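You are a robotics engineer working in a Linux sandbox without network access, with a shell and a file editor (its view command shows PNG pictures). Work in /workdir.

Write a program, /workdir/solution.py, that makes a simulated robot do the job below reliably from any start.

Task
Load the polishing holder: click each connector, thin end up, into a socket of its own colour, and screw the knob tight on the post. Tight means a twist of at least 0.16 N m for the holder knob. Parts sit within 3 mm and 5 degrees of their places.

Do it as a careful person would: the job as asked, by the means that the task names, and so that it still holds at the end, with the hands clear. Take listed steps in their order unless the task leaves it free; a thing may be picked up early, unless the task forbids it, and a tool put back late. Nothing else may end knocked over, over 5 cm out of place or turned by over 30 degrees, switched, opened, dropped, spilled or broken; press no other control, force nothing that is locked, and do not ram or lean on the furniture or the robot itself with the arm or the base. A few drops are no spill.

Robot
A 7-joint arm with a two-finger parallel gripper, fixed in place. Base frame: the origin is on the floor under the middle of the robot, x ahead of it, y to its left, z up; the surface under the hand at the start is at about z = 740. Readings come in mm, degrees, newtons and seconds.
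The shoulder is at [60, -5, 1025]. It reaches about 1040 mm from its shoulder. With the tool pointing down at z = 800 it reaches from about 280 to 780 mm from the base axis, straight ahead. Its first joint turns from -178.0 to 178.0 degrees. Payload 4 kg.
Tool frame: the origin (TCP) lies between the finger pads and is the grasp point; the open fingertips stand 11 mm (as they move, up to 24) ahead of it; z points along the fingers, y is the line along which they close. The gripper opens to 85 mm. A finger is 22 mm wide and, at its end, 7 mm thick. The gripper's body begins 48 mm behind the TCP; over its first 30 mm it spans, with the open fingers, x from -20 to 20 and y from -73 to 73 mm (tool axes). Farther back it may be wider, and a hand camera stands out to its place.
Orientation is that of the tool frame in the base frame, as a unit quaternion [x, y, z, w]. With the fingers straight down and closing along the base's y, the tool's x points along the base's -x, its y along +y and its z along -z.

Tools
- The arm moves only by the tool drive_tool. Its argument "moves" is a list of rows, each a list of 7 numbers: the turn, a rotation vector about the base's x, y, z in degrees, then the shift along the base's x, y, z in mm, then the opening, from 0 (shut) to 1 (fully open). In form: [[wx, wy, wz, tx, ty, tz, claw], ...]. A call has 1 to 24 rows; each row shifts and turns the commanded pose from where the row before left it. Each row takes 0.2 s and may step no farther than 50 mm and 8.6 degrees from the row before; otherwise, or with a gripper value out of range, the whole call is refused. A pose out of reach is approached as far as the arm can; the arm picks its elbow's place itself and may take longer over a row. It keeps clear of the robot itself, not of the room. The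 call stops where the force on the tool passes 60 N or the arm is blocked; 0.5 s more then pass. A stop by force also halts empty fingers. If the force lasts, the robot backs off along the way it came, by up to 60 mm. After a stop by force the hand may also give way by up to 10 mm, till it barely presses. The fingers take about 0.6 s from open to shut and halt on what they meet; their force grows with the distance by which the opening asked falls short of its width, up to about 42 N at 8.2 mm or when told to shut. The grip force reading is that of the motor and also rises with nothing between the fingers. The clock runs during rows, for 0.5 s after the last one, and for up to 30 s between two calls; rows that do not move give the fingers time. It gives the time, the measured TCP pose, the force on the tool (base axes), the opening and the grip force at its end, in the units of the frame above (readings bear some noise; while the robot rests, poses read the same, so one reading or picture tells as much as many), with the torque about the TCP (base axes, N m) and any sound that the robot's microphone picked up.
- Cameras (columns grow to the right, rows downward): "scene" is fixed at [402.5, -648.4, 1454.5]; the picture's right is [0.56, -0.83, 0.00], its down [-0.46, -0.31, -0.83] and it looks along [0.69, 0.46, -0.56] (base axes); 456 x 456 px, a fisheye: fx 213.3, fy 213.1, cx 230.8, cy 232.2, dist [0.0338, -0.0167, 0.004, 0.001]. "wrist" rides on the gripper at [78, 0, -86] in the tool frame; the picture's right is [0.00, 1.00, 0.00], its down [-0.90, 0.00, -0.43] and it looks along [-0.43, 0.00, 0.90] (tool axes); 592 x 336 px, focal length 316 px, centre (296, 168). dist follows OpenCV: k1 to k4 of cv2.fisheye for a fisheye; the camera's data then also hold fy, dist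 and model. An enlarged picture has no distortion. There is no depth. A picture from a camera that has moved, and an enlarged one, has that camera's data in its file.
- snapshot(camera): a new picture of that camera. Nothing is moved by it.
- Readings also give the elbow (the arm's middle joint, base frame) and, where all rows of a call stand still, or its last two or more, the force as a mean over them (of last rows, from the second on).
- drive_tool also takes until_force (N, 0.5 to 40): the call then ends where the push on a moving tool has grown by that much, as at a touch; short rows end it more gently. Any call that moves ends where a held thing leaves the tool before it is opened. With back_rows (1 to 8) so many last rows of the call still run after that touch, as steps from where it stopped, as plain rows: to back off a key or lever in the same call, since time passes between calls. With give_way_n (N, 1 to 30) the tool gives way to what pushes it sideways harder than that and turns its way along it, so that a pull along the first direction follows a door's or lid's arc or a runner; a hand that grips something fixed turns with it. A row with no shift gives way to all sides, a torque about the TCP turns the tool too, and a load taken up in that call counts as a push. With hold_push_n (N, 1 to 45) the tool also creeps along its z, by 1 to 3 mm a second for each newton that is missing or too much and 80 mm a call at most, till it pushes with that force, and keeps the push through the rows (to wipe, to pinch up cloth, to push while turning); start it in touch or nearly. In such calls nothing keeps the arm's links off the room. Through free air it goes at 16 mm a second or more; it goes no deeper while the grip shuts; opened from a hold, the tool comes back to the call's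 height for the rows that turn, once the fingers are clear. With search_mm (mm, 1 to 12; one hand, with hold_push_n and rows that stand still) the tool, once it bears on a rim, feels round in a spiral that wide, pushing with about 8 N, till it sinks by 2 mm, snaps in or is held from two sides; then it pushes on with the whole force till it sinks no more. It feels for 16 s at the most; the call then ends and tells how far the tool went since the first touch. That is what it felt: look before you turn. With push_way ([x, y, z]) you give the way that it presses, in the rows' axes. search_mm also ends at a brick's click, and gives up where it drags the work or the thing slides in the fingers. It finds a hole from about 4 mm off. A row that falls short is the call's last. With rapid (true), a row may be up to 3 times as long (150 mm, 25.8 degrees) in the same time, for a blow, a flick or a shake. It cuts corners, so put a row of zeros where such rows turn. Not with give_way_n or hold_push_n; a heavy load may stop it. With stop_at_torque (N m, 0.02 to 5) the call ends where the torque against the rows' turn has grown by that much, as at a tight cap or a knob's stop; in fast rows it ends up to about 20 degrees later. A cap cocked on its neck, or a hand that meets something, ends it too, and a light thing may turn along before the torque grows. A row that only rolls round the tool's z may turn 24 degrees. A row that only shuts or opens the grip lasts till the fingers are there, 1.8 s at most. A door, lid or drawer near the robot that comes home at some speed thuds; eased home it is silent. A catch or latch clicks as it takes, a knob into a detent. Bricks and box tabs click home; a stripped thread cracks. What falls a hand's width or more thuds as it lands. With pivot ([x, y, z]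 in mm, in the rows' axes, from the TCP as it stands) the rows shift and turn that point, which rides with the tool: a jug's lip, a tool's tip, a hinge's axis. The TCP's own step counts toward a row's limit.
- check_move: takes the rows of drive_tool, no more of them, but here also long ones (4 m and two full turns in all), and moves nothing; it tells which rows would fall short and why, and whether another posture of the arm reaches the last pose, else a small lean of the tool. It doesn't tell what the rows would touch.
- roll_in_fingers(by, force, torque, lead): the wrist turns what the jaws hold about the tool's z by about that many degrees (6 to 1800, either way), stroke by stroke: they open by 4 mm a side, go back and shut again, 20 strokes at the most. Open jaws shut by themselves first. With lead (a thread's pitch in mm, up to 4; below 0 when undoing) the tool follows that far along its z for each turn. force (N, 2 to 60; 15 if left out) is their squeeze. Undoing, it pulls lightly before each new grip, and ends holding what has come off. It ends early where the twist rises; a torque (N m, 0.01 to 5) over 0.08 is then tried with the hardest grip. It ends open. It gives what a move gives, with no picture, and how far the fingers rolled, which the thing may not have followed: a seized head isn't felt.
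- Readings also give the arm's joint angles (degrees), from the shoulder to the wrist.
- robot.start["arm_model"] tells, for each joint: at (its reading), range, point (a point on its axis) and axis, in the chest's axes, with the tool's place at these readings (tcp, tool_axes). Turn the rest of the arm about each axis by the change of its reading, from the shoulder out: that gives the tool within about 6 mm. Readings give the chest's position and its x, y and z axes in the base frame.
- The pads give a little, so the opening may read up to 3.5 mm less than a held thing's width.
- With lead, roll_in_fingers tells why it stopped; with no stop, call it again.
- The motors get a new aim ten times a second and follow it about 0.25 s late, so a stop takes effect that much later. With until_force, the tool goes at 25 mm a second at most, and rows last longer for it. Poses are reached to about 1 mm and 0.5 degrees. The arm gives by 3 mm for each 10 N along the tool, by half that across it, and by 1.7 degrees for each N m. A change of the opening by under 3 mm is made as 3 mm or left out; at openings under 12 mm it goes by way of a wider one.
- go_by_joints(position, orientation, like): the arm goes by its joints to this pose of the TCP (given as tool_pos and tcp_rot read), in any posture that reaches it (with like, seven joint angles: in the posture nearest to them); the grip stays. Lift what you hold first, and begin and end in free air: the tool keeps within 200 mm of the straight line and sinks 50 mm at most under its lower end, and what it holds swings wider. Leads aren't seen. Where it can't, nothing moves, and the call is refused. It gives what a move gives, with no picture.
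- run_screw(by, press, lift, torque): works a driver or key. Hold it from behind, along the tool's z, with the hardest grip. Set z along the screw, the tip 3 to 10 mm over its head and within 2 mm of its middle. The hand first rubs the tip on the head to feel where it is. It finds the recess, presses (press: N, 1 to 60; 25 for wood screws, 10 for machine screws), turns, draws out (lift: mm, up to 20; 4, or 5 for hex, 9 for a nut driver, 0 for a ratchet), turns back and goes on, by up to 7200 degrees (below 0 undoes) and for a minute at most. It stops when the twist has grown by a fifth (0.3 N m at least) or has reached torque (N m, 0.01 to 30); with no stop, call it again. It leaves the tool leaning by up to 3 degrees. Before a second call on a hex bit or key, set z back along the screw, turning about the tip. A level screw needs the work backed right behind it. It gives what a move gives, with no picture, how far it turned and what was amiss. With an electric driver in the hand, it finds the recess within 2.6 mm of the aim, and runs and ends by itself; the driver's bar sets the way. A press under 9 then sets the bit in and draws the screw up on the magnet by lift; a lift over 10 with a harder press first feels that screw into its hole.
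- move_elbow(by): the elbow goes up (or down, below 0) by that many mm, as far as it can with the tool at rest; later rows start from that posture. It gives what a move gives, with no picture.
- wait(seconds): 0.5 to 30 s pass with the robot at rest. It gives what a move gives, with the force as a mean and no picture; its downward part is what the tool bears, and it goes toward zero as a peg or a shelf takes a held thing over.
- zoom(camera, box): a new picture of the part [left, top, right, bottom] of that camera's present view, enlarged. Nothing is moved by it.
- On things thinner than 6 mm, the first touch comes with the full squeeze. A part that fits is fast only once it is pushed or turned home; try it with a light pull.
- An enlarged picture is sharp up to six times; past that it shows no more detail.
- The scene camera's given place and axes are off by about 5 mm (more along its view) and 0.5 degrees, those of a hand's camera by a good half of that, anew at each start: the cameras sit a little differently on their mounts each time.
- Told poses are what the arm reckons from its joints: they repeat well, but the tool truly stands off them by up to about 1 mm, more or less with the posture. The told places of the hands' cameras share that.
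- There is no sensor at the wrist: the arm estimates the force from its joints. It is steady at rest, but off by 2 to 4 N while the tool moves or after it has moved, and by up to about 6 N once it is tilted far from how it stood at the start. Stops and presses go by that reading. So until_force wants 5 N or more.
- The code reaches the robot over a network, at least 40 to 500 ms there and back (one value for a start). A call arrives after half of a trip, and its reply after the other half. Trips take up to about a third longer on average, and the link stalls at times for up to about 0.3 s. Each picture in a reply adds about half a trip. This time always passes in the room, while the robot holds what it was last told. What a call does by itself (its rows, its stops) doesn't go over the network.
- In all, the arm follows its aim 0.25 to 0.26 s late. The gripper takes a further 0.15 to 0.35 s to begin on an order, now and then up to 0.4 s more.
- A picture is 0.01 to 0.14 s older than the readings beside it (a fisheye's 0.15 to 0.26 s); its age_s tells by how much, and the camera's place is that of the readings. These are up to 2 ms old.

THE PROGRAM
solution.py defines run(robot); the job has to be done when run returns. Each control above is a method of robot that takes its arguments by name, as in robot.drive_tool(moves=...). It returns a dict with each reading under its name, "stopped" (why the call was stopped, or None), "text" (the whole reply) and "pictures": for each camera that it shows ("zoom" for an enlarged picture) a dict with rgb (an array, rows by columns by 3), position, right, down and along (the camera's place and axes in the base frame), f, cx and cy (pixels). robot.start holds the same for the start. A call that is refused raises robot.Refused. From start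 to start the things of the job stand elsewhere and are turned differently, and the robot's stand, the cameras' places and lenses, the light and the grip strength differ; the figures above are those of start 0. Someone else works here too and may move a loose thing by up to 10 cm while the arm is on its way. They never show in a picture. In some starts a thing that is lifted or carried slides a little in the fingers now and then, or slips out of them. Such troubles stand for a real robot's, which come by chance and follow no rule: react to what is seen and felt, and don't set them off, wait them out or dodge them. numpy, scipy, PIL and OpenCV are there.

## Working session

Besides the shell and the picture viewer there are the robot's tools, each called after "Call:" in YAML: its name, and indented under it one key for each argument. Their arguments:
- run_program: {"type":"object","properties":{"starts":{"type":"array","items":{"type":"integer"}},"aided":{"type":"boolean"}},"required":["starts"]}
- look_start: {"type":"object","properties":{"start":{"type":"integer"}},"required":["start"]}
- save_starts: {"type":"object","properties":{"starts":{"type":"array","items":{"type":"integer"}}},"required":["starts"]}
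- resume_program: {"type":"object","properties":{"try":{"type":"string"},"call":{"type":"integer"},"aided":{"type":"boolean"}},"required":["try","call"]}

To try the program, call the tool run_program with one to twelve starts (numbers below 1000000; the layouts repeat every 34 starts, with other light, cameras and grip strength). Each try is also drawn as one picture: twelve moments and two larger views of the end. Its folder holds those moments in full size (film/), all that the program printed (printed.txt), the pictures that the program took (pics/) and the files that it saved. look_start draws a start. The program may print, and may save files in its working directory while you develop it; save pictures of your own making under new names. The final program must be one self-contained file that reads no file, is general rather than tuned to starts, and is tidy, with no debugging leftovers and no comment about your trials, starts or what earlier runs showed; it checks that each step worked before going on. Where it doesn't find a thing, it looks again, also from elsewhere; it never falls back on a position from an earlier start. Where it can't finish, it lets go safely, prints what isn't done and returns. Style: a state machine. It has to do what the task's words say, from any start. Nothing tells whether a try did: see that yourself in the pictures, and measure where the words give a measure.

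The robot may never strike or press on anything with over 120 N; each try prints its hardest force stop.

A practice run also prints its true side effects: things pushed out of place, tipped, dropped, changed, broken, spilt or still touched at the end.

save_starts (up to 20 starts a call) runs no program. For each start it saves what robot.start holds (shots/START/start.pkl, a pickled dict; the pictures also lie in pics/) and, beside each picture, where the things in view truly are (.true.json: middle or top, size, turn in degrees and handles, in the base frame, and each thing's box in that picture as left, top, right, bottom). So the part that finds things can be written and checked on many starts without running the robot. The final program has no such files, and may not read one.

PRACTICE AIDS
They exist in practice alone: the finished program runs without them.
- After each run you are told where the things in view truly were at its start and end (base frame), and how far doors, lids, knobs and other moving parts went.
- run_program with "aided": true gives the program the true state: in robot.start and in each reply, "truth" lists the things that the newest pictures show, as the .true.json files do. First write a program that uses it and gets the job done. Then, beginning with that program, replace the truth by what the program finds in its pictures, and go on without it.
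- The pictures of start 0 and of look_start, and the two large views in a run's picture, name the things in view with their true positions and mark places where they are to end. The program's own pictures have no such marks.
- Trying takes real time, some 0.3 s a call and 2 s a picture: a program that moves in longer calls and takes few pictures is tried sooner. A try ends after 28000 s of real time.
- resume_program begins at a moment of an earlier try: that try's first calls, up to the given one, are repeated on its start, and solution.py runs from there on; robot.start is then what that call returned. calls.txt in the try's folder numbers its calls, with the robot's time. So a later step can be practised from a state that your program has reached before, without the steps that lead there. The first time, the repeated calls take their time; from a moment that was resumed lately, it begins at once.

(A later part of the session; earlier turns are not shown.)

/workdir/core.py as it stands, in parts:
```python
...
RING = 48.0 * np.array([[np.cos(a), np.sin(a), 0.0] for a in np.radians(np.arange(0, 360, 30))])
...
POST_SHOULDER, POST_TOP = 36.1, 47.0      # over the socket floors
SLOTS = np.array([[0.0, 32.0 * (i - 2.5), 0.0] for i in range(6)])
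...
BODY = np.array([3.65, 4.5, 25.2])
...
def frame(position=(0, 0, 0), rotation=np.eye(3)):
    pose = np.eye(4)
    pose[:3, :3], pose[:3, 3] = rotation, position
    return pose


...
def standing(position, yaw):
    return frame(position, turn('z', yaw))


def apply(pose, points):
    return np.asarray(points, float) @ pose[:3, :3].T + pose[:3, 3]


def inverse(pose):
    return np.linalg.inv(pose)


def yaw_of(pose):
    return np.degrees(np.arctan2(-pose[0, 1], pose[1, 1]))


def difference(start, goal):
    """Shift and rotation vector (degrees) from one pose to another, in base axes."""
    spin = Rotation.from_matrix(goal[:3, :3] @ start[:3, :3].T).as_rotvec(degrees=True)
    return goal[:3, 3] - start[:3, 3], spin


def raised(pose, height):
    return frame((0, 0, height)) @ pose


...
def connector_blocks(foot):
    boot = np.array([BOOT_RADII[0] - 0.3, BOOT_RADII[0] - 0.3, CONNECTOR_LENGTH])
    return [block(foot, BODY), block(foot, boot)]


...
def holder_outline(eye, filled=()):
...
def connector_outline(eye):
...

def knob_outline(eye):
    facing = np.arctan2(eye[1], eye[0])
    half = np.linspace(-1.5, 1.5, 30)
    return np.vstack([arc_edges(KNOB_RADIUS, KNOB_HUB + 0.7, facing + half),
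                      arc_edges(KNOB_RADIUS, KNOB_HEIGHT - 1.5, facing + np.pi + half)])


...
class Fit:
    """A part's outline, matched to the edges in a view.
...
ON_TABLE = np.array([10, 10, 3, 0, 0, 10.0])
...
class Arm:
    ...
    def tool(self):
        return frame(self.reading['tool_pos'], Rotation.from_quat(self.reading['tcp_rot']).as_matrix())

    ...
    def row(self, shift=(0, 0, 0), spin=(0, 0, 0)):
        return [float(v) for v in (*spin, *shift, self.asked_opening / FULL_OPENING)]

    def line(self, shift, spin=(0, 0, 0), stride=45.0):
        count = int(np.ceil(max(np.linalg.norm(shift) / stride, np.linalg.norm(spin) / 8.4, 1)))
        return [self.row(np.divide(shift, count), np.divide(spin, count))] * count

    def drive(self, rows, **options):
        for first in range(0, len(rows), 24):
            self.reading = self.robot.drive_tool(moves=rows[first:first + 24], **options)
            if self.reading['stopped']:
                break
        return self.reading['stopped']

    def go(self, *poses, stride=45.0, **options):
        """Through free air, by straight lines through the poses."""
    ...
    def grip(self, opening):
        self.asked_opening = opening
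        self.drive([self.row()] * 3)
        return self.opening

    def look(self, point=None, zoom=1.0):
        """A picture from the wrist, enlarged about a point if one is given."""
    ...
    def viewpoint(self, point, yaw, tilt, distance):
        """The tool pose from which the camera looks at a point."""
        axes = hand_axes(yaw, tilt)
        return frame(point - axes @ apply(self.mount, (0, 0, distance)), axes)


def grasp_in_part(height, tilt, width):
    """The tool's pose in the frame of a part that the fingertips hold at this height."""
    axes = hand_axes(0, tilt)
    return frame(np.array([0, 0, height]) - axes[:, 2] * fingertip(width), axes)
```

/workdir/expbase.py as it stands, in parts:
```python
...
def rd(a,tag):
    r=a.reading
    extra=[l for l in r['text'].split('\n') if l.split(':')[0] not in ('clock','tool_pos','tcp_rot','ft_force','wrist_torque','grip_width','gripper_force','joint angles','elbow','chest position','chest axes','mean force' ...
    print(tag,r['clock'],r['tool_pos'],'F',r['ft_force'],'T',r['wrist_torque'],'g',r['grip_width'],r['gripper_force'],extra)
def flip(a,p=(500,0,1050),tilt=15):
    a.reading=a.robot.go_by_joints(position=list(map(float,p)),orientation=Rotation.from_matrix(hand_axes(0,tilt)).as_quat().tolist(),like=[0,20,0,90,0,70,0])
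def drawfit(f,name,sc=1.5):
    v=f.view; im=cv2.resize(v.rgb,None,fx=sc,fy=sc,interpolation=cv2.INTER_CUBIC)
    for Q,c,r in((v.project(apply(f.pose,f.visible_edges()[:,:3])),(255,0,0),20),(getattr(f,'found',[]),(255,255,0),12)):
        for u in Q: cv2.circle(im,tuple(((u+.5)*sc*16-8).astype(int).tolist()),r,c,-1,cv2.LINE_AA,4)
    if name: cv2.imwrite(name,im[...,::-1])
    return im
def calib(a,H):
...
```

Call:
run_program:
  starts: [11]
  aided: true

```text
start 11: the program ran to its end; ended at 142 s after 101 calls; force stops 0; side effects: none; picture: runs/008_start11/film.png
truly, at the start (base frame, mm): polishing holder middle [659.0, 72.0, 772.0], turned -86.0 degrees; blue connector middle [700.0, 234.0, 772.0], turned -75.0 degrees; beige connector middle [530.0, -40.0, 772.0], turned -109.0 degrees; teal connector middle [667.0, 358.0, 772.0], turned -75.0 degrees; blue connector middle [510.0, -101.0, 772.0], turned -109.0 degrees; beige connector middle [675.0, 327.0, 772.0], turned -75.0 degrees; teal connector middle [708.0, 204.0, 772.0], turned -75.0 degrees; blue connector middle [489.0, -161.0, 772.0], turned -109.0 degrees; beige connector middle [683.0, 296.0, 772.0], turned -75.0 degrees; teal connector middle [520.0, -70.0, 772.0], turned -109.0 degrees; blue connector middle [692.0, 265.0, 772.0], turned -75.0 degrees; beige connector middle [499.0, -131.0, 772.0], turned -109.0 degrees; teal connector middle [541.0, -10.0, 772.0], turned -109.0 degrees; holder knob middle [647.0, -159.0, 754.0], turned 111.0 degrees; connector rack middle [515.0, -85.0, 748.0], turned -109.0 degrees; connector rack middle [688.0, 281.0, 748.0], turned -75.0 degrees
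truly, at the end (base frame, mm): polishing holder middle [659.0, 72.0, 772.0], turned -86.0 degrees; blue connector middle [700.0, 234.0, 772.0], turned -75.0 degrees; teal connector middle [667.0, 358.0, 772.0], turned -75.0 degrees; blue connector middle [657.0, -13.0, 753.0], turned 13.0 degrees; beige connector middle [675.0, 327.0, 772.0], turned -75.0 degrees; teal connector middle [708.0, 204.0, 772.0], turned -75.0 degrees; blue connector middle [707.0, 75.0, 784.0], turned -86.0 degrees; beige connector middle [683.0, 296.0, 772.0], turned -75.0 degrees; teal connector middle [679.0, 115.0, 782.0], turned -86.0 degrees; blue connector middle [692.0, 265.0, 772.0], turned -75.0 degrees; beige connector middle [698.0, 99.0, 782.0], turned -85.0 degrees; teal connector middle [539.0, -9.0, 772.0], turned -109.0 degrees; holder knob middle [647.0, -159.0, 754.0], turned 111.0 degrees; connector rack middle [513.0, -85.0, 748.0], turned -109.0 degrees; connector rack middle [688.0, 281.0, 748.0], turned -75.0 degrees; leaflet middle [895.0, 100.0, 873.0], turned -98.0 degrees
ed in row 5: the force on the tool changed by as much as was asked; the commanded pose now lies on the row's line, as far along as the tool got"]
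  push 6 foot [-0.12 -0.33  5.89] 109.6 [656.5, 23.0, 802.7] F [0.2, 0.5, -1.5] T [0.01, 0.18, 0.12] g 8.8 32.8 ["stopped in row 5: the force on the tool changed by as much as was asked; the commanded pose now lies on the row's line, as far along as the tool got"]
  rest foot [-0.12 -0.33  5.89] 110.8 [656.5, 23.0, 802.7] F [0.3, 0.5, -1.5] T [0.0, 0.2, 0.11] g 8.8 32.9 []
open 112.7 [657.0, 23.0, 802.1] F [0.0, 0.5, -2.3] T [-0.05, 0.14, 0.09] g 14.0 0.1 []
away 114.3 [656.6, 22.7, 862.5] F [-0.6, -0.7, -2.9] T [0.1, -0.02, 0.03] g 14.0 0.0 []
rack [514.5  -85.45 747.08] -19.10806065054274 0.8931297709923665
grip 119.8 [514.1, -68.5, 786.3] F [1.1, -0.6, 0.3] T [0.07, -0.01, 0.2] g 8.8 33.5 []
conn [-0.89 -0.57 -0.    0.24  0.46  0.01] 0.8636363636363636
holder [658.97  71.72 757.82] 4.343827398873359 1.0
err [ 0.06 -0.4   0.49] [-0.05 -0.09  0.14]
err [ 0.16 -0.3   0.79] [ 0.11  0.26 -0.3 ]
mouth 128.7 [674.2, 115.5, 807.2] F [2.1, 1.0, -0.5] T [-0.18, 0.47, 0.18] g 8.8 32.7 []
  touch foot [-0.08  0.15  5.83] 130.4 [674.1, 115.4, 802.8] F [0.8, 1.6, -0.2] T [-0.32, 0.35, 0.21] g 8.8 32.7 ["stopped in row 5: the force on the tool changed by as much as was asked; the commanded pose now lies on the row's line, as far along as the tool got"]
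  push 6 foot [-0.08  0.15  5.83] 132.1 [674.1, 115.4, 802.8] F [0.8, 1.6, -0.5] T [-0.32, 0.29, 0.21] g 8.8 32.7 ["stopped in row 5: the force on the tool changed by as much as was asked; the commanded pose now lies on the row's line, as far along as the tool got"]
  push 6 foot [-0.08  0.15  5.73] 133.8 [674.1, 115.4, 802.7] F [0.6, 1.9, -0.2] T [-0.36, 0.27, 0.17] g 8.8 32.5 ["stopped in row 5: the force on the tool changed by as much as was asked; the commanded pose now lies on the row's line, as far along as the tool got"]
  push 6 foot [-0.18  0.16  5.73] 135.5 [674.0, 115.4, 802.7] F [1.0, 2.3, -0.5] T [-0.43, 0.31, 0.13] g 8.8 32.9 ["stopped in row 5: the force on the tool changed by as much as was asked; the commanded pose now lies on the row's line, as far along as the tool got"]
  rest foot [-0.07  0.25  5.83] 136.7 [674.1, 115.5, 802.8] F [1.1, 2.5, -0.6] T [-0.42, 0.29, 0.13] g 8.8 32.8 []
open 138.5 [674.1, 115.5, 802.8] F [1.2, 2.7, -0.6] T [-0.43, 0.32, 0.13] g 14.0 0.1 []
away 140.2 [674.6, 115.9, 862.8] F [-0.1, -0.5, -1.2] T [0.1, 0.05, -0.06] g 14.0 0.0 []
```

```bash
cd /workdir; sed -n 7,48p runs/008_start11/printed.txt | sed "s/the force on the tool changed by as much as was asked; the commanded pose now lies on the row's line, as far along as the tool got/UF/" | cut -c1-330; python3 - <<'E'
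import cv2,numpy as np,glob
d='runs/008_start11/'
L=[cv2.resize(cv2.imread(d+f'conn{n}.png'),(592,336),interpolation=cv2.INTER_AREA) for n in(1,2,3)]+[cv2.imread(p) for p in sorted(glob.glob(d+'pics/*zoom.png'))[-6:-4]]+[cv2.imread(sorted(glob.glob(d+'pics/*zoom.png'))[-1])]
cv2.imwrite('v/a.png',np.vstack([np.hstack(L[:3]),np.hstack(L[3:])]))
E
```

```text
rack [515.34 -85.99 747.62] -18.812876097892943 0.8295454545454546
grip 28.8 [483.2, -159.6, 786.3] F [0.3, 1.3, -1.4] T [-0.04, 0.18, -0.05] g 9.1 33.0 []
conn [-0.69 -0.51 -0.   -1.08  1.25  0.89] 0.6363636363636364
holder [658.94  71.88 757.98] 4.31974107959534 0.9846153846153847
err [-0.4   0.72 -0.28] [ 0.16 -0.   -0.28]
err [ 0.8   0.42 -0.58] [ 0.08 -0.01  0.29]
mouth 38.0 [699.2, 74.4, 808.1] F [0.8, 0.5, -2.3] T [0.09, 0.22, 0.11] g 9.1 32.9 []
  touch foot [-0.46 -0.78  7.68] 39.9 [699.6, 74.1, 804.2] F [-0.8, 0.6, -0.8] T [0.08, -0.02, 0.09] g 9.1 32.8 ["stopped in row 6: UF"]
  push 6 foot [-0.37 -0.6   6.09] 41.5 [699.6, 74.2, 802.6] F [-4.6, 0.0, 7.1] T [0.11, -0.01, 0.12] g 9.1 32.6 []
  push 9 foot [-0.36 -0.6   5.89] 43.1 [699.6, 74.2, 802.4] F [-5.7, -0.3, 9.6] T [0.13, 0.02, 0.13] g 9.1 32.9 []
  push 12 foot [-0.45 -0.49  4.29] 44.8 [699.5, 74.3, 800.8] F [-5.9, -0.1, 10.6] T [0.1, 0.05, 0.15] g 9.1 32.7 []
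  push 16 foot [-0.06 -0.22  3.61] 46.4 [699.8, 74.6, 800.1] F [-8.1, -0.3, 16.1] T [0.09, 0.08, 0.15] g 8.8 32.7 []
  push 20 foot [ 0.87 -0.28  2.95] 48.0 [700.5, 74.6, 799.4] F [-8.5, -0.4, 20.0] T [0.07, 0.05, 0.17] g 8.8 32.4 []
  push 25 foot [ 2.2  -0.58 -0.12] 49.6 [701.7, 74.4, 796.3] F [-9.5, -0.6, 23.2] T [0.07, -0.01, 0.2] g 9.1 32.4 []
  rest foot [ 2.2  -0.58 -0.12] 50.9 [701.7, 74.4, 796.3] F [-9.5, -0.7, 23.3] T [0.07, -0.02, 0.19] g 9.1 32.6 []
open 53.5 [701.7, 74.4, 796.2] F [-1.0, 0.5, -1.1] T [0.07, -0.06, 0.16] g 14.0 0.1 []
again [ 2.3 -0.1 17.7] [ 0.24 -0.94  0.14]
away 56.4 [702.0, 75.0, 855.8] F [0.9, 1.2, -2.0] T [-0.01, 0.29, -0.06] g 14.0 0.1 []
rack [514.95 -85.42 747.43] -18.943940188028474 0.9142857142857143
grip 62.5 [494.0, -129.3, 786.1] F [1.1, -0.2, -1.0] T [0.0, 0.14, 0.14] g 9.1 33.1 []
conn [-0.13 -0.59 -0.   -0.05  0.91 -1.44] 0.8090909090909091
holder [659.09  71.99 758.13] 4.304290088187179 0.9868421052631579
err [-0.1 -0.1 -0.5] [-0.1  -0.32  0.07]
err [-0.  -0.1 -0.1] [-0.12  0.13  0.07]
mouth 69.5 [692.7, 98.8, 807.8] F [-1.3, 0.3, -2.0] T [0.07, -0.21, 0.03] g 8.8 32.9 []
  touch foot [ 0.08 -0.13  0.21] 71.5 [692.7, 98.5, 796.9] F [-2.7, 0.7, 2.2] T [-0.15, -0.12, 0.13] g 8.8 33.2 []
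  push 6 foot [ 0.16 -0.13  0.22] 73.2 [692.7, 98.5, 796.9] F [-4.7, 0.3, 6.5] T [-0.17, -0.06, 0.12] g 8.8 32.7 []
  push 9 foot [ 0.16 -0.03  0.12] 74.8 [692.7, 98.6, 796.8] F [-6.0, 0.1, 9.3] T [-0.19, -0.02, 0.12] g 8.8 32.6 []
  push 12 foot [0.45 0.03 0.04] 76.4 [692.9, 98.6, 796.7] F [-7.2, -0.2, 12.0] T [-0.15, -0.03, 0.12] g 8.8 33.3 []
  push 16 foot [0.53 0.03 0.05] 78.1 [692.9, 98.6, 796.7] F [-10.0, -0.6, 16.5] T [-0.15, -0.03, 0.12] g 8.8 32.9 []
  push 20 foot [0.58 0.03 0.08] 79.7 [692.8, 98.6, 796.7] F [-12.1, -1.1, 20.7] T [-0.14, -0.01, 0.09] g 8.8 33.2 []
  push 25 foot [ 1.13 -0.01 -0.2 ] 81.3 [693.2, 98.6, 796.4] F [-13.3, -1.1, 24.3] T [-0.13, -0.03, 0.06] g 9.1 32.4 []
  rest foot [ 1.13 -0.01 -0.2 ] 82.6 [693.2, 98.6, 796.4] F [-13.2, -1.2, 24.4] T [-0.13, -0.01, 0.07] g 9.1 32.7 []
open 85.2 [693.2, 98.6, 796.4] F [-0.7, 0.8, -2.5] T [-0.12, -0.2, 0.14] g 14.0 0.0 []
again [ 0.2  0.3 18.8] [ 0.61 -0.42 -0.03]
away 88.1 [693.0, 99.2, 856.5] F [0.0, -0.3, -2.9] T [0.19, -0.1, 0.09] g 14.0 0.0 []
rack [514.83 -85.55 747.18] -19.003892413014288 0.9236641221374046
grip 94.2 [503.6, -98.8, 786.2] F [-1.5, 0.6, -0.4] T [-0.04, 0.04, 0.22] g 9.1 33.1 []
conn [-0.84 -0.62 -0.   -1.01  1.03  0.95] 0.6272727272727273
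holder [658.87  71.71 757.86] 4.340921568524663 0.9877300613496932
err [ 0.17  0.73 -0.42] [ 0.01 -0.21  0.21]
err [-0.73 -0.17 -0.12] [ 0.13 -0.32  0.23]
```

View /workdir/v/a.png

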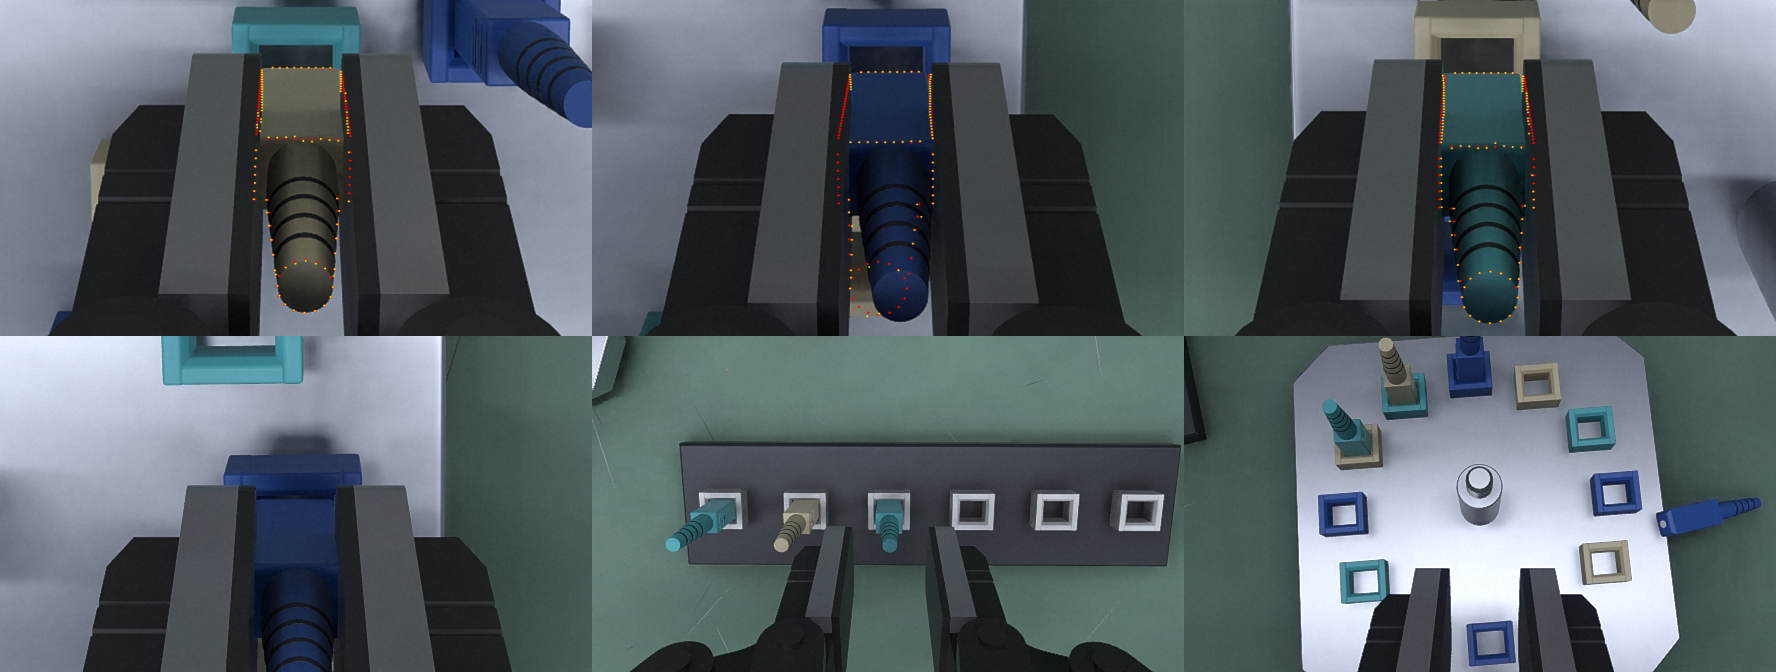

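```bash
cd /workdir
python3 - <<'E'
s=open('core.py').read()
s=s.replace("""def knob_outline(eye):""","""def held_outline(eye):
    \"\"\"A connector's outline without the flanks that sink into the pads.\"\"\"
    edges = connector_outline(eye)
    return edges[(abs(edges[:, 1]) < BODY[1] - 0.1) | (edges[:, 2] < 9)]


def knob_outline(eye):""")
open('core.py','w').write(s)
E
cat > exp2.py <<'E'
def run(robot):
    a=Arm(robot); T=robot.start['truth']; flip(a)
    t=[t for t in T if t['name']=='polishing holder'][0]
    H=standing([*t['centre'][:2],758],t['yaw']+90); H=calib(a,H)
    t=[t for t in T if t['name']=='connector rack'][0]
    K=standing([*t['centre'][:2],748],t['yaw']+90)
    G=grasp_in_part(15,15,9); filled=[]
    for slot,sock in [(0,0),(1,2)]:
        a.asked_opening=20
        g=K@frame(SLOTS[slot])@G
        a.go(raised(g,100),raised(g,45))
        K[2,3]=H[2,3]-10
        f=Fit(a.look(apply(K,SLOTS[slot]),1.5),rack_outline,K,np.array([10,10,.1,0,0,10]),[(0,4,.75),(1,4,.75)],held=()); K=f.pose; print('rack',K[:3,3],yaw_of(K),f.match)
        C=K@frame(SLOTS[slot]); g=C@G
        a.go(g,stride=20)
        def conn(C,tag):
            f=Fit(a.look(apply(C,(0,0,25)),4),held_outline,C,np.array([2,1,.01,.7,3,.01]),[(0,1.5,.25),(1,1,.25),(3,1,1),(4,2,.5)]); print('conn',tag,f.step,round(f.match,2)); drawfit(f,f'conn{slot}{tag}.png'); return f.pose
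        conn(C,'before')
        a.grip(0); conn(C,'grip'); inhand=inverse(a.tool)@C
        a.go(raised(a.tool,80),stride=20)
        S=H@frame(RING[sock]); a.go(raised(S,70)@inverse(inhand),raised(S,18)@inverse(inhand))
        C=conn(a.tool@inhand,'hover'); inhand=inverse(a.tool)@C
        f=Fit(a.look(H[:3,3],1.3),lambda e:holder_outline(e,filled),H,ON_TABLE,held=[(C,connector_blocks(np.zeros(3)))]); H=f.pose; print('holder',H[:3,3],yaw_of(H),f.match)
        S=H@frame(RING[sock])
        foot=lambda:apply(inverse(S)@a.tool@inhand,(0,0,0))
        def st(t): print(t,'foot',foot(),'rot',difference(S,a.tool@inhand)[1],'F',a.force,[l[:60] for l in a.reading['text'].split('\n') if 'click' in l or 'sound' in l or 'heard' in l])
        def aim(dx,dy,n=2):
            g=S@frame((dx,dy,11))@inverse(inhand)
            for k in range(n):
                sh,sp=difference(a.tool,g)
                a.drive(a.line(sh+[0,0,5],sp if k==0 and np.linalg.norm(sp)>.6 else [0,0,0])+[a.row(),a.row((0,0,-2.5)),a.row((0,0,-2.5)),a.row()])
                e=foot()-[dx,dy,11]; print('   e',e,end='')
                if np.hypot(*e[:2])<.15: break
        offs=[(0,0),(.4,0),(-.4,0),(.8,0),(-.8,0),(1.3,0),(-1.3,0),(0,.4),(0,-.4),(0,.8),(0,-.8),(0,1.3),(0,-1.3)] if slot==0 else [(0,0),(.5,0),(-.5,0),(0,.5),(0,-.5)]
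        for dx,dy in offs:
            aim(dx,dy)
            a.drive(a.line((0,0,-18),stride=2),until_force=5); st(f'{dx} {dy}')
            a.go(raised(a.tool,14-foot()[2]))
        C=conn(a.tool@inhand,'after'); inhand=inverse(a.tool)@C
        aim(0,0,3); F0=a.force; a.drive(a.line((0,0,-18),stride=2),until_force=5); st('touch'); tot=np.zeros(3)
        for k in range(14):
            dF=a.force-F0; d=np.array([-.7,0,-3.])+np.r_[np.clip(dF[:2]*.25,-1,1),0]; tot+=d
            a.drive([a.row(d),a.row(),a.row()]); st(f'push {tot}')
            if 'click' in a.reading['text'] or dF[2]>32: break
        a.drive(a.line(-tot*.8)+[a.row()]*2); st('unload')
        a.grip(14); st('open')
        a.go(raised(a.tool,60),stride=15); filled.append(sock)
    a.go(a.viewpoint(H[:3,3],0,35,230)); a.look(H[:3,3],2)
E
cat core.py expbase.py exp2.py > solution.py; cat > last.sh <<'E'
#!/bin/bash
# newest run dir
ls -d /workdir/runs/*_start* | sort -V | tail -${1:-1}
E
chmod +x last.sh
```

```text
(no output)
```

Call:
run_program:
  starts: [11]
  aided: true

```text
start 11: the program ran to its end; ended at 210 s after 151 calls; force stops 0; side effects: none; picture: runs/009_start11/film.png
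truly, at the start (base frame, mm): polishing holder middle [659.0, 72.0, 772.0], turned -86.0 degrees; blue connector middle [700.0, 234.0, 772.0], turned -75.0 degrees; beige connector middle [530.0, -40.0, 772.0], turned -109.0 degrees; teal connector middle [667.0, 358.0, 772.0], turned -75.0 degrees; blue connector middle [510.0, -101.0, 772.0], turned -109.0 degrees; beige connector middle [675.0, 327.0, 772.0], turned -75.0 degrees; teal connector middle [708.0, 204.0, 772.0], turned -75.0 degrees; blue connector middle [489.0, -161.0, 772.0], turned -109.0 degrees; beige connector middle [683.0, 296.0, 772.0], turned -75.0 degrees; teal connector middle [520.0, -70.0, 772.0], turned -109.0 degrees; blue connector middle [692.0, 265.0, 772.0], turned -75.0 degrees; beige connector middle [499.0, -131.0, 772.0], turned -109.0 degrees; teal connector middle [541.0, -10.0, 772.0], turned -109.0 degrees; holder knob middle [647.0, -159.0, 754.0], turned 111.0 degrees; connector rack middle [515.0, -85.0, 748.0], turned -109.0 degrees; connector rack middle [688.0, 281.0, 748.0], turned -75.0 degrees
truly, at the end (base frame, mm): polishing holder middle [658.0, 72.0, 772.0], turned -86.0 degrees; blue connector middle [700.0, 234.0, 772.0], turned -75.0 degrees; beige connector middle [530.0, -40.0, 772.0], turned -109.0 degrees; teal connector middle [667.0, 358.0, 772.0], turned -75.0 degrees; beige connector middle [675.0, 327.0, 772.0], turned -75.0 degrees; teal connector middle [708.0, 204.0, 772.0], turned -75.0 degrees; blue connector middle [706.0, 76.0, 783.0], turned -85.0 degrees; beige connector middle [683.0, 296.0, 772.0], turned -75.0 degrees; blue connector middle [692.0, 265.0, 772.0], turned -75.0 degrees; beige connector middle [680.0, 115.0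, 783.0], turned -86.0 degrees; teal connector middle [541.0, -10.0, 772.0], turned -109.0 degrees; holder knob middle [647.0, -159.0, 754.0], turned 111.0 degrees; connector rack middle [514.0, -85.0, 748.0], turned -109.0 degrees; connector rack middle [688.0, 281.0, 748.0], turned -75.0 degrees; leaflet middle [895.0, 100.0, 873.0], turned -98.0 degrees
0.   -1.35  1.08  0.  ] 0.92
conn hover [-0.69  0.23 -0.   -0.77  0.71 -0.  ] 0.95
holder [658.87  72.04 758.11] 4.253774675046261 1.0
   e [-0.37  0.65  0.47]   e [-0.27 -0.76 -0.13]0 0 foot [-0.47  0.33  7.76] rot [0.32 0.29 0.11] F [-0.1  1.7 -0.9] []
   e [-0.13 -0.21 -0.43]   e [-0.02 -0.11  0.07]0.5 0 foot [0.04 0.4  7.76] rot [0.32 0.29 0.11] F [-0.7  0.3 -2. ] []
   e [-0.22 -0.02  0.27]   e [ 0.04  0.76 -0.23]-0.5 0 foot [0.2  0.11 7.47] rot [0.21 0.17 0.1 ] F [-0.3  1.1 -0.3] []
   e [ 0.52 -0.01  0.07]   e [-0.53  0.67 -0.03]0 0.5 foot [ 0.39 -0.01  7.47] rot [0.21 0.17 0.1 ] F [-1.4 -0.4 -0.8] []
   e [-0.48 -0.34 -0.43]   e [0.08 0.42 0.27]0 -0.5 foot [0.12 0.09 7.36] rot [0.32 0.29 0.11] F [-0.6  0.6 -1.2] []
conn after [-0.66 -0.23 -0.    0.5   1.94 -0.  ] 1.0
   e [-0.07  0.15 -0.5 ]   e [ 0.03  0.14 -0.1 ]touch foot [-0.58  0.08  8.6 ] rot [0.42 0.06 0.06] F [-0.8  0.9 -1.6] []
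push [-0.77  0.08 -3.  ] foot [-0.22 -0.22  7.71] rot [ 0.31 -0.05  0.04] F [-1.96  0.47  1.34] []
push [-1.84  0.04 -6.  ] foot [-0.33 -0.13  6.43] rot [ 0.43 -0.18  0.06] F [-1.89  0.78  4.02] []
push [-2.89  0.09 -9.  ] foot [-0.38 -0.12  5.95] rot [ 0.43 -0.41  0.06] F [-1.65 -0.32  6.81] []
push [ -3.87  -0.14 -12.  ] foot [-0.36  0.01  4.62] rot [ 0.34 -0.88  0.04] F [-0.69  0.1   7.2 ] []
push [ -4.62  -0.27 -15.  ] foot [-0.59 -0.07  4.03] rot [ 0.34 -0.99  0.04] F [-0.68  0.17 10.23] []
push [ -5.37  -0.37 -18.  ] foot [-0.52 -0.07  3.65] rot [ 0.35 -1.11  0.04] F [-1.66  0.17 13.16] []
push [ -6.36  -0.48 -21.  ] foot [ 0.06 -0.01 -0.54] rot [ 0.35 -1.22  0.04] F [ 0.83  1.23 10.86] ['heard: snap']
push [ -6.72  -0.32 -24.  ] foot [ 0.11 -0.01 -0.51] rot [ 0.36 -1.45  0.03] F [-0.96  0.88 15.84] []
push [ -7.54  -0.25 -27.  ] foot [ 0.01 -0.   -0.51] rot [ 0.38 -1.45 -0.08] F [-2.98  0.45 20.16] []
push [ -8.86  -0.29 -30.  ] foot [ 0.04  0.   -0.56] rot [ 0.39 -1.8  -0.08] F [-1.64 -0.15 23.15] []
push [ -9.84  -0.48 -33.  ] foot [ 0.27  0.07 -0.61] rot [ 0.52 -2.14 -0.06] F [-2.07 -0.27 26.73] []
push [-10.94  -0.7  -36.  ] foot [ 0.63  0.05 -0.87] rot [ 0.51 -2.38  0.05] F [-1.66  0.12 28.97] []
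push [-11.93  -0.82 -39.  ] foot [ 0.65  0.05 -1.12] rot [ 0.54 -2.72 -0.06] F [-1.71  0.13 32.24] []
push [-12.93  -0.93 -42.  ] foot [ 0.88  0.05 -1.66] rot [ 0.55 -3.08 -0.06] F [-2.57 -0.15 35.25] []
unload foot [ 0.32  0.25 -1.53] rot [ 0.33 -0.52  0.04] F [ 5.48  3.37 -6.76] []
open foot [ 0.32  0.25 -1.53] rot [ 0.33 -0.52  0.04] F [-0.95  2.05 -2.81] []
```

```bash
cd /workdir; sed -n 7,46p runs/009_start11/printed.txt | cut -c1-200; python3 - <<'E'
import cv2,numpy as np,glob
d='runs/009_start11/'
L=[cv2.imread(d+f'conn1{n}.png')[:,250:640] for n in('before','grip','hover','after')]
cv2.imwrite('v/a.png',np.hstack(L))
E
```

```text
conn before [-0.59 -0.34  0.   -0.01  0.84 -0.  ] 0.98
conn grip [ 1.3  -0.29  0.   -0.83 -1.34 -0.  ] 0.84
conn hover [-0.55 -0.33 -0.   -0.63  0.74  0.  ] 0.97
holder [658.78  72.05 758.04] 4.29251732610195 0.9848484848484849
   e [ 0.11 -0.17 -0.2 ]   e [-0.   -0.26  0.2 ]0 0 foot [-0.27  0.16  7.7 ] rot [-0.21  0.27  0.01] F [ 0.   0.8 -0.7] []
   e [-0.17  0.13  0.1 ]   e [-0.12 -0.58 -0.1 ]0.4 0 foot [ 0.31 -0.08  7.6 ] rot [-0.21  0.27  0.01] F [-0.2  1.4 -0.4] []
   e [-0.3  -0.21 -0.1 ]   e [-0.1  -0.22  0.  ]-0.4 0 foot [-0.03  0.03  7.63] rot [-0.09  0.05  0.02] F [-1.1  1.3  0.2] []
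   e [ 0.18  0.15 -0.07]   e [ 0.17 -0.05  0.23]0.8 0 foot [ 0.77 -0.03  7.83] rot [-0.09  0.05  0.02] F [-0.9  1.2  0.7] []
   e [ 0.15 -0.23  0.43]   e [ 0.26 -0.13 -0.77]-0.8 0 foot [ 0.09 -0.07  7.46] rot [-0.08 -0.29  0.02] F [-0.3  1.5 -1. ] []
   e [0.2  0.03 0.01]   e [-0.7   0.1  -0.29]1.3 0 foot [ 0.28 -0.18  8.61] rot [-0.21  0.16  0.01] F [-1.1 -0.2 -1.9] []
   e [-0.04 -0.46  0.01]   e [-0.23 -0.24 -0.59]-1.3 0 foot [-0.77 -0.19  7.54] rot [-0.2  -0.07  0.01] F [ 0.3  0.  -0.4] []
   e [ 0.24 -0.47 -0.26]   e [ 0.45 -0.38  0.14]0 0.4 foot [ 0.33 -0.28  7.64] rot [-0.2  -0.07  0.01] F [-0.3 -0.2  0. ] []
   e [-0.53 -0.61 -0.36]   e [ 0.78 -0.51 -0.36]0 -0.4 foot [ 0.53 -0.29  8.44] rot [-0.2  -0.07  0.01] F [ 0.4  1.2 -2. ] []
   e [ 0.4  -0.08  0.54]   e [-0.31 -0.23 -0.06]0 0.8 foot [ 0.56 -0.26  7.27] rot [-0.3  -0.41 -0.01] F [ 0.6  0.2 -0.3] []
   e [-0.04  0.18 -0.3 ]   e [-0.35  0.   -0.2 ]0 -0.8 foot [ 0.51 -0.06  8.7 ] rot [0.13 0.28 0.06] F [-0.3  0.7 -1.3] []
   e [-0.18  0.19  0.2 ]   e [-0.29  0.1   0.1 ]0 1.3 foot [ 0.57 -0.34  8.21] rot [0.02 0.17 0.04] F [ 0.3 -2.2 -1.5] []
   e [0.49 0.04 0.52]   e [-0.33 -0.2  -0.18]0 -1.3 foot [ 0.55 -0.46  8.42] rot [0.13 0.17 0.06] F [ 0.1  0.6 -1.4] []
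conn after [-0.76  0.   -0.    1.01  1.85 -0.  ] 0.97
   e [0.71 0.88 0.15]   e [-0.21 -0.66  0.35]   e [0.09 0.62 0.65]touch foot [-0.14  0.03  8.33] rot [-0.2  -0.03  0.09] F [ 0.   0.2 -2.5] []
push [-0.9  -0.17 -3.  ] foot [-0.03 -0.27  7.48] rot [-0.19 -0.39  0.09] F [0.61 0.26 0.34] []
push [-1.65 -0.33 -6.  ] foot [-0.15 -0.25  6.49] rot [-0.18 -0.5   0.09] F [-0.28  0.11  3.82] []
push [-2.62 -0.53 -9.  ] foot [-0.18 -0.27  6.  ] rot [-0.06 -0.61  0.11] F [-0.07  0.01  6.27] []
push [ -3.53  -0.76 -12.  ] foot [-0.13 -0.27  5.73] rot [-0.06 -0.83  0.11] F [0.27 0.28 8.51] []
push [ -4.37  -0.91 -15.  ] foot [ 0.12 -0.18  4.58] rot [-0.04 -1.19  0.11] F [ 0.39  0.53 10.76] []
push [ -5.17  -1.   -18.  ] foot [-0.06  0.04  3.88] rot [-0.04 -1.19  0.11] F [-1.06  0.18 14.48] []
push [ -6.33  -1.18 -21.  ] foot [-0.14  0.03  3.53] rot [ 0.08 -1.53  0.13] F [ 0.38  0.51 16.33] []
push [ -7.14  -1.28 -24.  ] foot [ 0.33 -0.31 -1.17] rot [ 0.08 -1.53  0.13] F [ 2.35  0.18 15.54] ['heard: snap']
push [ -7.45  -1.46 -27.  ] foot [ 0.42 -0.31 -1.16] rot [ 0.09 -1.66  0.13] F [ 1.94  0.07 18.46] []
push [ -7.87  -1.67 -30.  ] foot [ 0.4  -0.31 -1.14] rot [ 0.09 -1.77  0.13] F [-0.21 -0.14 22.86] []
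push [ -8.82  -1.93 -33.  ] foot [ 0.45 -0.3  -1.11] rot [ 0.1  -2.    0.13] F [-0.82 -0.04 26.33] []
push [ -9.93  -2.16 -36.  ] foot [ 0.61 -0.31 -1.27] rot [ 0.11 -2.24  0.13] F [-1.02 -0.01 29.59] []
push [-11.08  -2.39 -39.  ] foot [ 0.84 -0.24 -1.42] rot [ 0.24 -2.57  0.15] F [ 0.09  0.47 32.21] []
push [-11.96  -2.5  -42.  ] foot [ 1.16 -0.23 -2.15] rot [ 0.16 -3.05  0.02] F [-0.15 -0.44 35.47] []
unload foot [ 0.43 -0.22 -1.9 ] rot [-0.06 -0.61  0.11] F [ 8.38  0.71 -4.91] []
open foot [ 0.5  -0.22 -1.98] rot [-0.06 -0.72  0.11] F [ 0.52 -0.59 -1.29] []
again [ 2.9  0.4 -2. ] [ 0.13 -0.45  0.02]
rack [515.13 -85.28 747.81] -18.872581698417296 0.9428571428571428
conn before [-0.79  0.04 -0.   -0.01  1.18  0.  ] 0.92
conn grip [-0.65  0.06 -0.   -1.35  1.08  0.  ] 0.92
conn hover [-0.69  0.23 -0.   -0.77  0.71 -0.  ] 0.95
```

View /workdir/v/a.png

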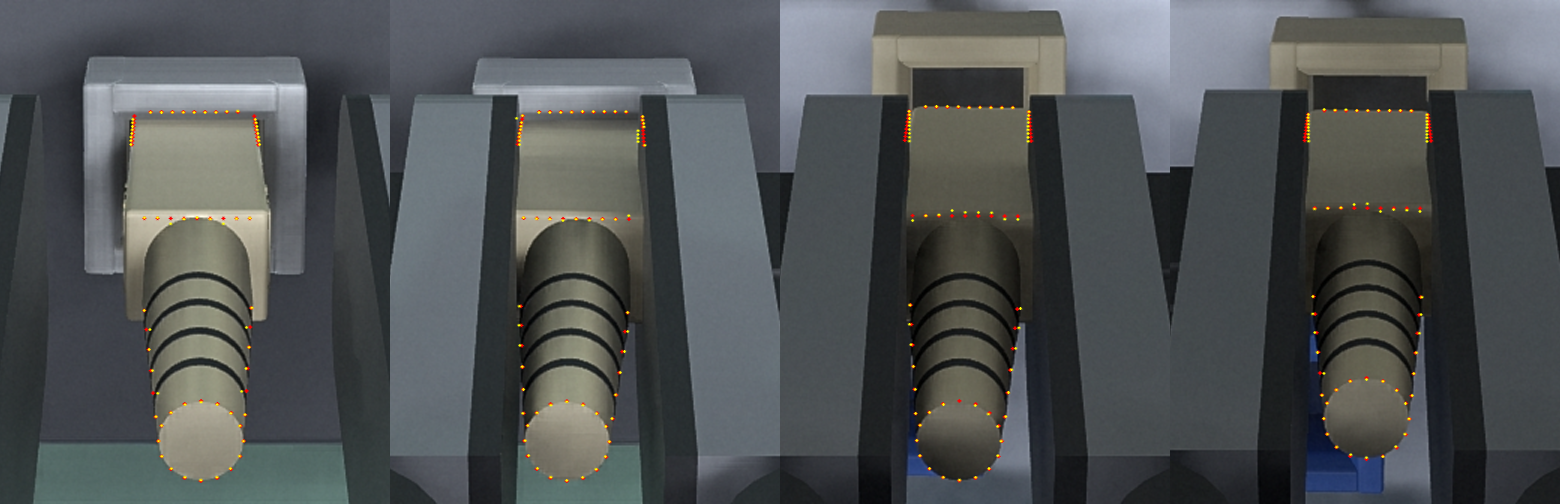

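```bash
cd /workdir
cat > exp3.py <<'E'
def run(robot):
    a=Arm(robot); T=robot.start['truth']; flip(a)
    t=[t for t in T if t['name']=='polishing holder'][0]
    H=standing([*t['centre'][:2],758],t['yaw']+90); H=calib(a,H)
    t=[t for t in T if t['name']=='holder knob'][0]
    K=standing([*t['centre'][:2],740],0)
    for yaw,tilt in[(0,55),(40,25)]:
        a.go(a.viewpoint(apply(K,(0,0,14)),yaw,tilt,230)); f=Fit(a.look(apply(K,(0,0,14)),5),knob_outline,K,np.array([5,5,.01,0,0,0]),[(0,4,.5),(1,4,.5)]); print('knob',f.pose[:3,3],f.match); drawfit(f,f'knob{tilt}.png')
    G=grasp_in_part(17,0,31); a.asked_opening=50
    a.go(raised(K@G,60)); f=Fit(a.look(apply(K,(0,0,14)),3),knob_outline,K,np.array([5,5,.01,0,0,0]),[(0,4,.5),(1,4,.5)],held=()); K=f.pose; print('knob',f.pose[:3,3],f.match); drawfit(f,f'knob0.png')
    a.go(K@G,stride=20); rd(a,'down'); a.grip(0); rd(a,'grip'); inhand=inverse(a.tool)@K
    S=H@frame((0,0,POST_TOP))
    a.go(raised(a.tool,100),raised(S,35)@inverse(inhand),raised(S,6)@inverse(inhand)); rd(a,'hover')
    C=a.tool@inhand; f=Fit(a.look(apply(C,(0,0,14)),3),knob_outline,C,np.array([5,5,.01,0,0,0]),[(0,2,.5),(1,2,.5)],held=()); print('held',f.step,f.match); drawfit(f,'knobheld.png')
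    foot=lambda:apply(inverse(S)@a.tool@inhand,(0,0,0))
    a.go(raised(S,2)@inverse(inhand)); rd(a,f'{foot()}')
    a.drive(a.line((0,0,-14),stride=2),until_force=5); rd(a,f'touch {foot()}')
    a.drive(a.line((-.5,0,-3))+[a.row()]*2); rd(a,f'press {foot()}')
    pickle.dump((S,inhand,a.mount_error),open('state.pkl','wb'))
    for k in range(4):
        a.reading=robot.roll_in_fingers(by=1080,force=15,torque=0.22,lead=1.25); rd(a,f'roll {foot()}')
        print(a.reading['joint angles'],[t for t in robot.zoom(camera='wrist',box=[148,100,444,268])['truth'] if t['name'] in('holder knob','polishing holder')])
        if 'twist' in a.reading['text']: break
    a.asked_opening=50; a.go(raised(a.tool,60))
E
cat core.py expbase.py exp3.py > solution.py
```

```text
(no output)
```

Call:
run_program:
  starts: [11]
  aided: true

```text
start 11: the program ran to its end; ended at 223 s after 33 calls; force stops 0; side effects: none; picture: runs/010_start11/film.png
truly, at the start (base frame, mm): polishing holder middle [659.0, 72.0, 772.0], turned -86.0 degrees; blue connector middle [700.0, 234.0, 772.0], turned -75.0 degrees; beige connector middle [530.0, -40.0, 772.0], turned -109.0 degrees; teal connector middle [667.0, 358.0, 772.0], turned -75.0 degrees; blue connector middle [510.0, -101.0, 772.0], turned -109.0 degrees; beige connector middle [675.0, 327.0, 772.0], turned -75.0 degrees; teal connector middle [708.0, 204.0, 772.0], turned -75.0 degrees; blue connector middle [489.0, -161.0, 772.0], turned -109.0 degrees; beige connector middle [683.0, 296.0, 772.0], turned -75.0 degrees; teal connector middle [520.0, -70.0, 772.0], turned -109.0 degrees; blue connector middle [692.0, 265.0, 772.0], turned -75.0 degrees; beige connector middle [499.0, -131.0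, 772.0], turned -109.0 degrees; teal connector middle [541.0, -10.0, 772.0], turned -109.0 degrees; holder knob middle [647.0, -159.0, 754.0], turned 111.0 degrees; connector rack middle [515.0, -85.0, 748.0], turned -109.0 degrees; connector rack middle [688.0, 281.0, 748.0], turned -75.0 degrees
truly, at the end (base frame, mm): polishing holder middle [659.0, 72.0, 772.0], turned -86.0 degrees; blue connector middle [700.0, 234.0, 772.0], turned -75.0 degrees; beige connector middle [530.0, -40.0, 772.0], turned -109.0 degrees; teal connector middle [667.0, 358.0, 772.0], turned -75.0 degrees; beige connector middle [675.0, 327.0, 772.0], turned -75.0 degrees; teal connector middle [708.0, 204.0, 772.0], turned -75.0 degrees; beige connector middle [683.0, 296.0, 772.0], turned -75.0 degrees; blue connector middle [692.0, 265.0, 772.0], turned -75.0 degrees; teal connector middle [541.0, -10.0, 772.0], turned -109.0 degrees; holder knob middle [659.0, 72.0, 808.0], turned 123.0 degrees; leaflet middle [895.0, 100.0, 873.0], turned -98.0 degrees; connector rack middle [688.0, 281.0, 748.0], turned -75.0 degrees; connector rack middle [515.0, -85.0, 748.0], turned -109.0 degrees
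1.98 757.73] 4.290438341069036 0.1588732958246621
knob [ 646.73 -158.65  740.  ] 0.6166666666666667
knob [ 648.52 -158.71  740.  ] 0.43333333333333335
knob [ 647.22 -159.06  740.  ] 0.5166666666666667
down 32.2 [647.1, -159.3, 779.8] F [-0.1, 1.4, -0.6] T [-0.08, 0.07, 0.3] g 49.9 0.1 []
grip 33.9 [647.2, -159.2, 779.9] F [0.1, 1.5, -0.5] T [-0.06, 0.07, 0.28] g 32.0 33.0 []
hover 37.1 [659.4, 72.2, 851.0] F [-0.2, 2.1, -0.6] T [-0.18, 0.05, 0.12] g 32.0 32.6 []
held [ 0.54 -0.07 -0.   -0.   -0.    0.  ] 0.5576923076923077
[-0.36 -0.61  1.87] 38.4 [658.7, 71.2, 846.5] F [-0.6, 2.5, -0.9] T [-0.2, 0.01, 0.15] g 32.0 32.6 []
touch [-0.05  0.69 -2.93] 39.6 [658.9, 72.6, 841.7] F [0.9, 5.1, -3.5] T [-0.54, -0.19, 0.05] g 32.0 32.4 ["stopped in row 3: the force on the tool changed by as much as was asked; the commanded pose now lies on the row's line, as far along as the tool got"]
press [-0.05  0.69 -2.93] 40.8 [658.9, 72.6, 841.7] F [0.4, 5.2, -0.6] T [-0.47, -0.19, 0.02] g 32.0 33.4 []
roll [-0.28  0.62 -5.03] 104.8 [658.8, 72.4, 839.6] F [-0.7, 0.6, -1.4] T [0.16, -0.06, 0.15] g 47.6 0.1 ['fingers rolled: 900.0', 'strokes: 6']
[23.8, 53.9, 37.4, 67.9, -32.4, 68.3, -162.3] [{'name': 'polishing holder', 'centre': [659.0, 72.0, 772.0], 'size': [132.0, 132.0, 65.0], 'yaw': -86.0, 'tilt': 0, 'foot_top_z': [740.0, 805.0]}, {'name': 'holder knob', 'centre': [659.0, 72.0, 813.0], 'size': [32.0, 32.0, 28.0], 'yaw': -64.0, 'tilt': 0, 'foot_top_z': [799.0, 827.0]}]
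roll [-0.05  0.31 -6.73] 165.8 [658.8, 72.5, 837.9] F [-0.8, 0.5, -0.4] T [-0.01, -0.13, 0.08] g 47.6 0.0 ['fingers rolled: 720.0', 'strokes: 5']
[25.2, 54.4, 39.6, 68.4, -33.9, 68.2, -162.2] [{'name': 'polishing holder', 'centre': [659.0, 72.0, 772.0], 'size': [132.0, 132.0, 65.0], 'yaw': -86.0, 'tilt': 0, 'foot_top_z': [740.0, 805.0]}, {'name': 'holder knob', 'centre': [659.0, 72.0, 810.0], 'size': [32.0, 32.0, 28.0], 'yaw': -65.0, 'tilt': 0, 'foot_top_z': [796.0, 824.0]}]
roll [-0.36 -0.02 -7.03] 221.7 [658.4, 72.2, 837.6] F [-0.7, 1.0, -1.2] T [0.05, 0.02, 0.01] g 47.3 0.1 ['fingers rolled: 502.0', 'strokes: 5', 'stopped: the twist at the wrist rose to the torque asked for']
[18.7, 51.6, 24.7, 68.1, -21.1, 64.4, -102.1] [{'name': 'polishing holder', 'centre': [659.0, 72.0, 772.0], 'size': [132.0, 132.0, 65.0], 'yaw': -86.0, 'tilt': 0, 'foot_top_z': [740.0, 805.0]}, {'name': 'holder knob', 'centre': [659.0, 72.0, 808.0], 'size': [32.0, 32.0, 28.0], 'yaw': 123.0, 'tilt': 0, 'foot_top_z': [794.0, 822.0]}]
```

```bash
cd /workdir; python3 - <<'E'
import cv2,numpy as np,glob
d='runs/010_start11/'
L=[cv2.imread(d+f'knob{n}.png')[:,200:690] for n in('55','25','0','held')]
m=np.hstack(L); cv2.imwrite('v/a.png',np.clip(255*(m/255.)**.7,0,255).astype(np.uint8))
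E
```

```text
(no output)
```

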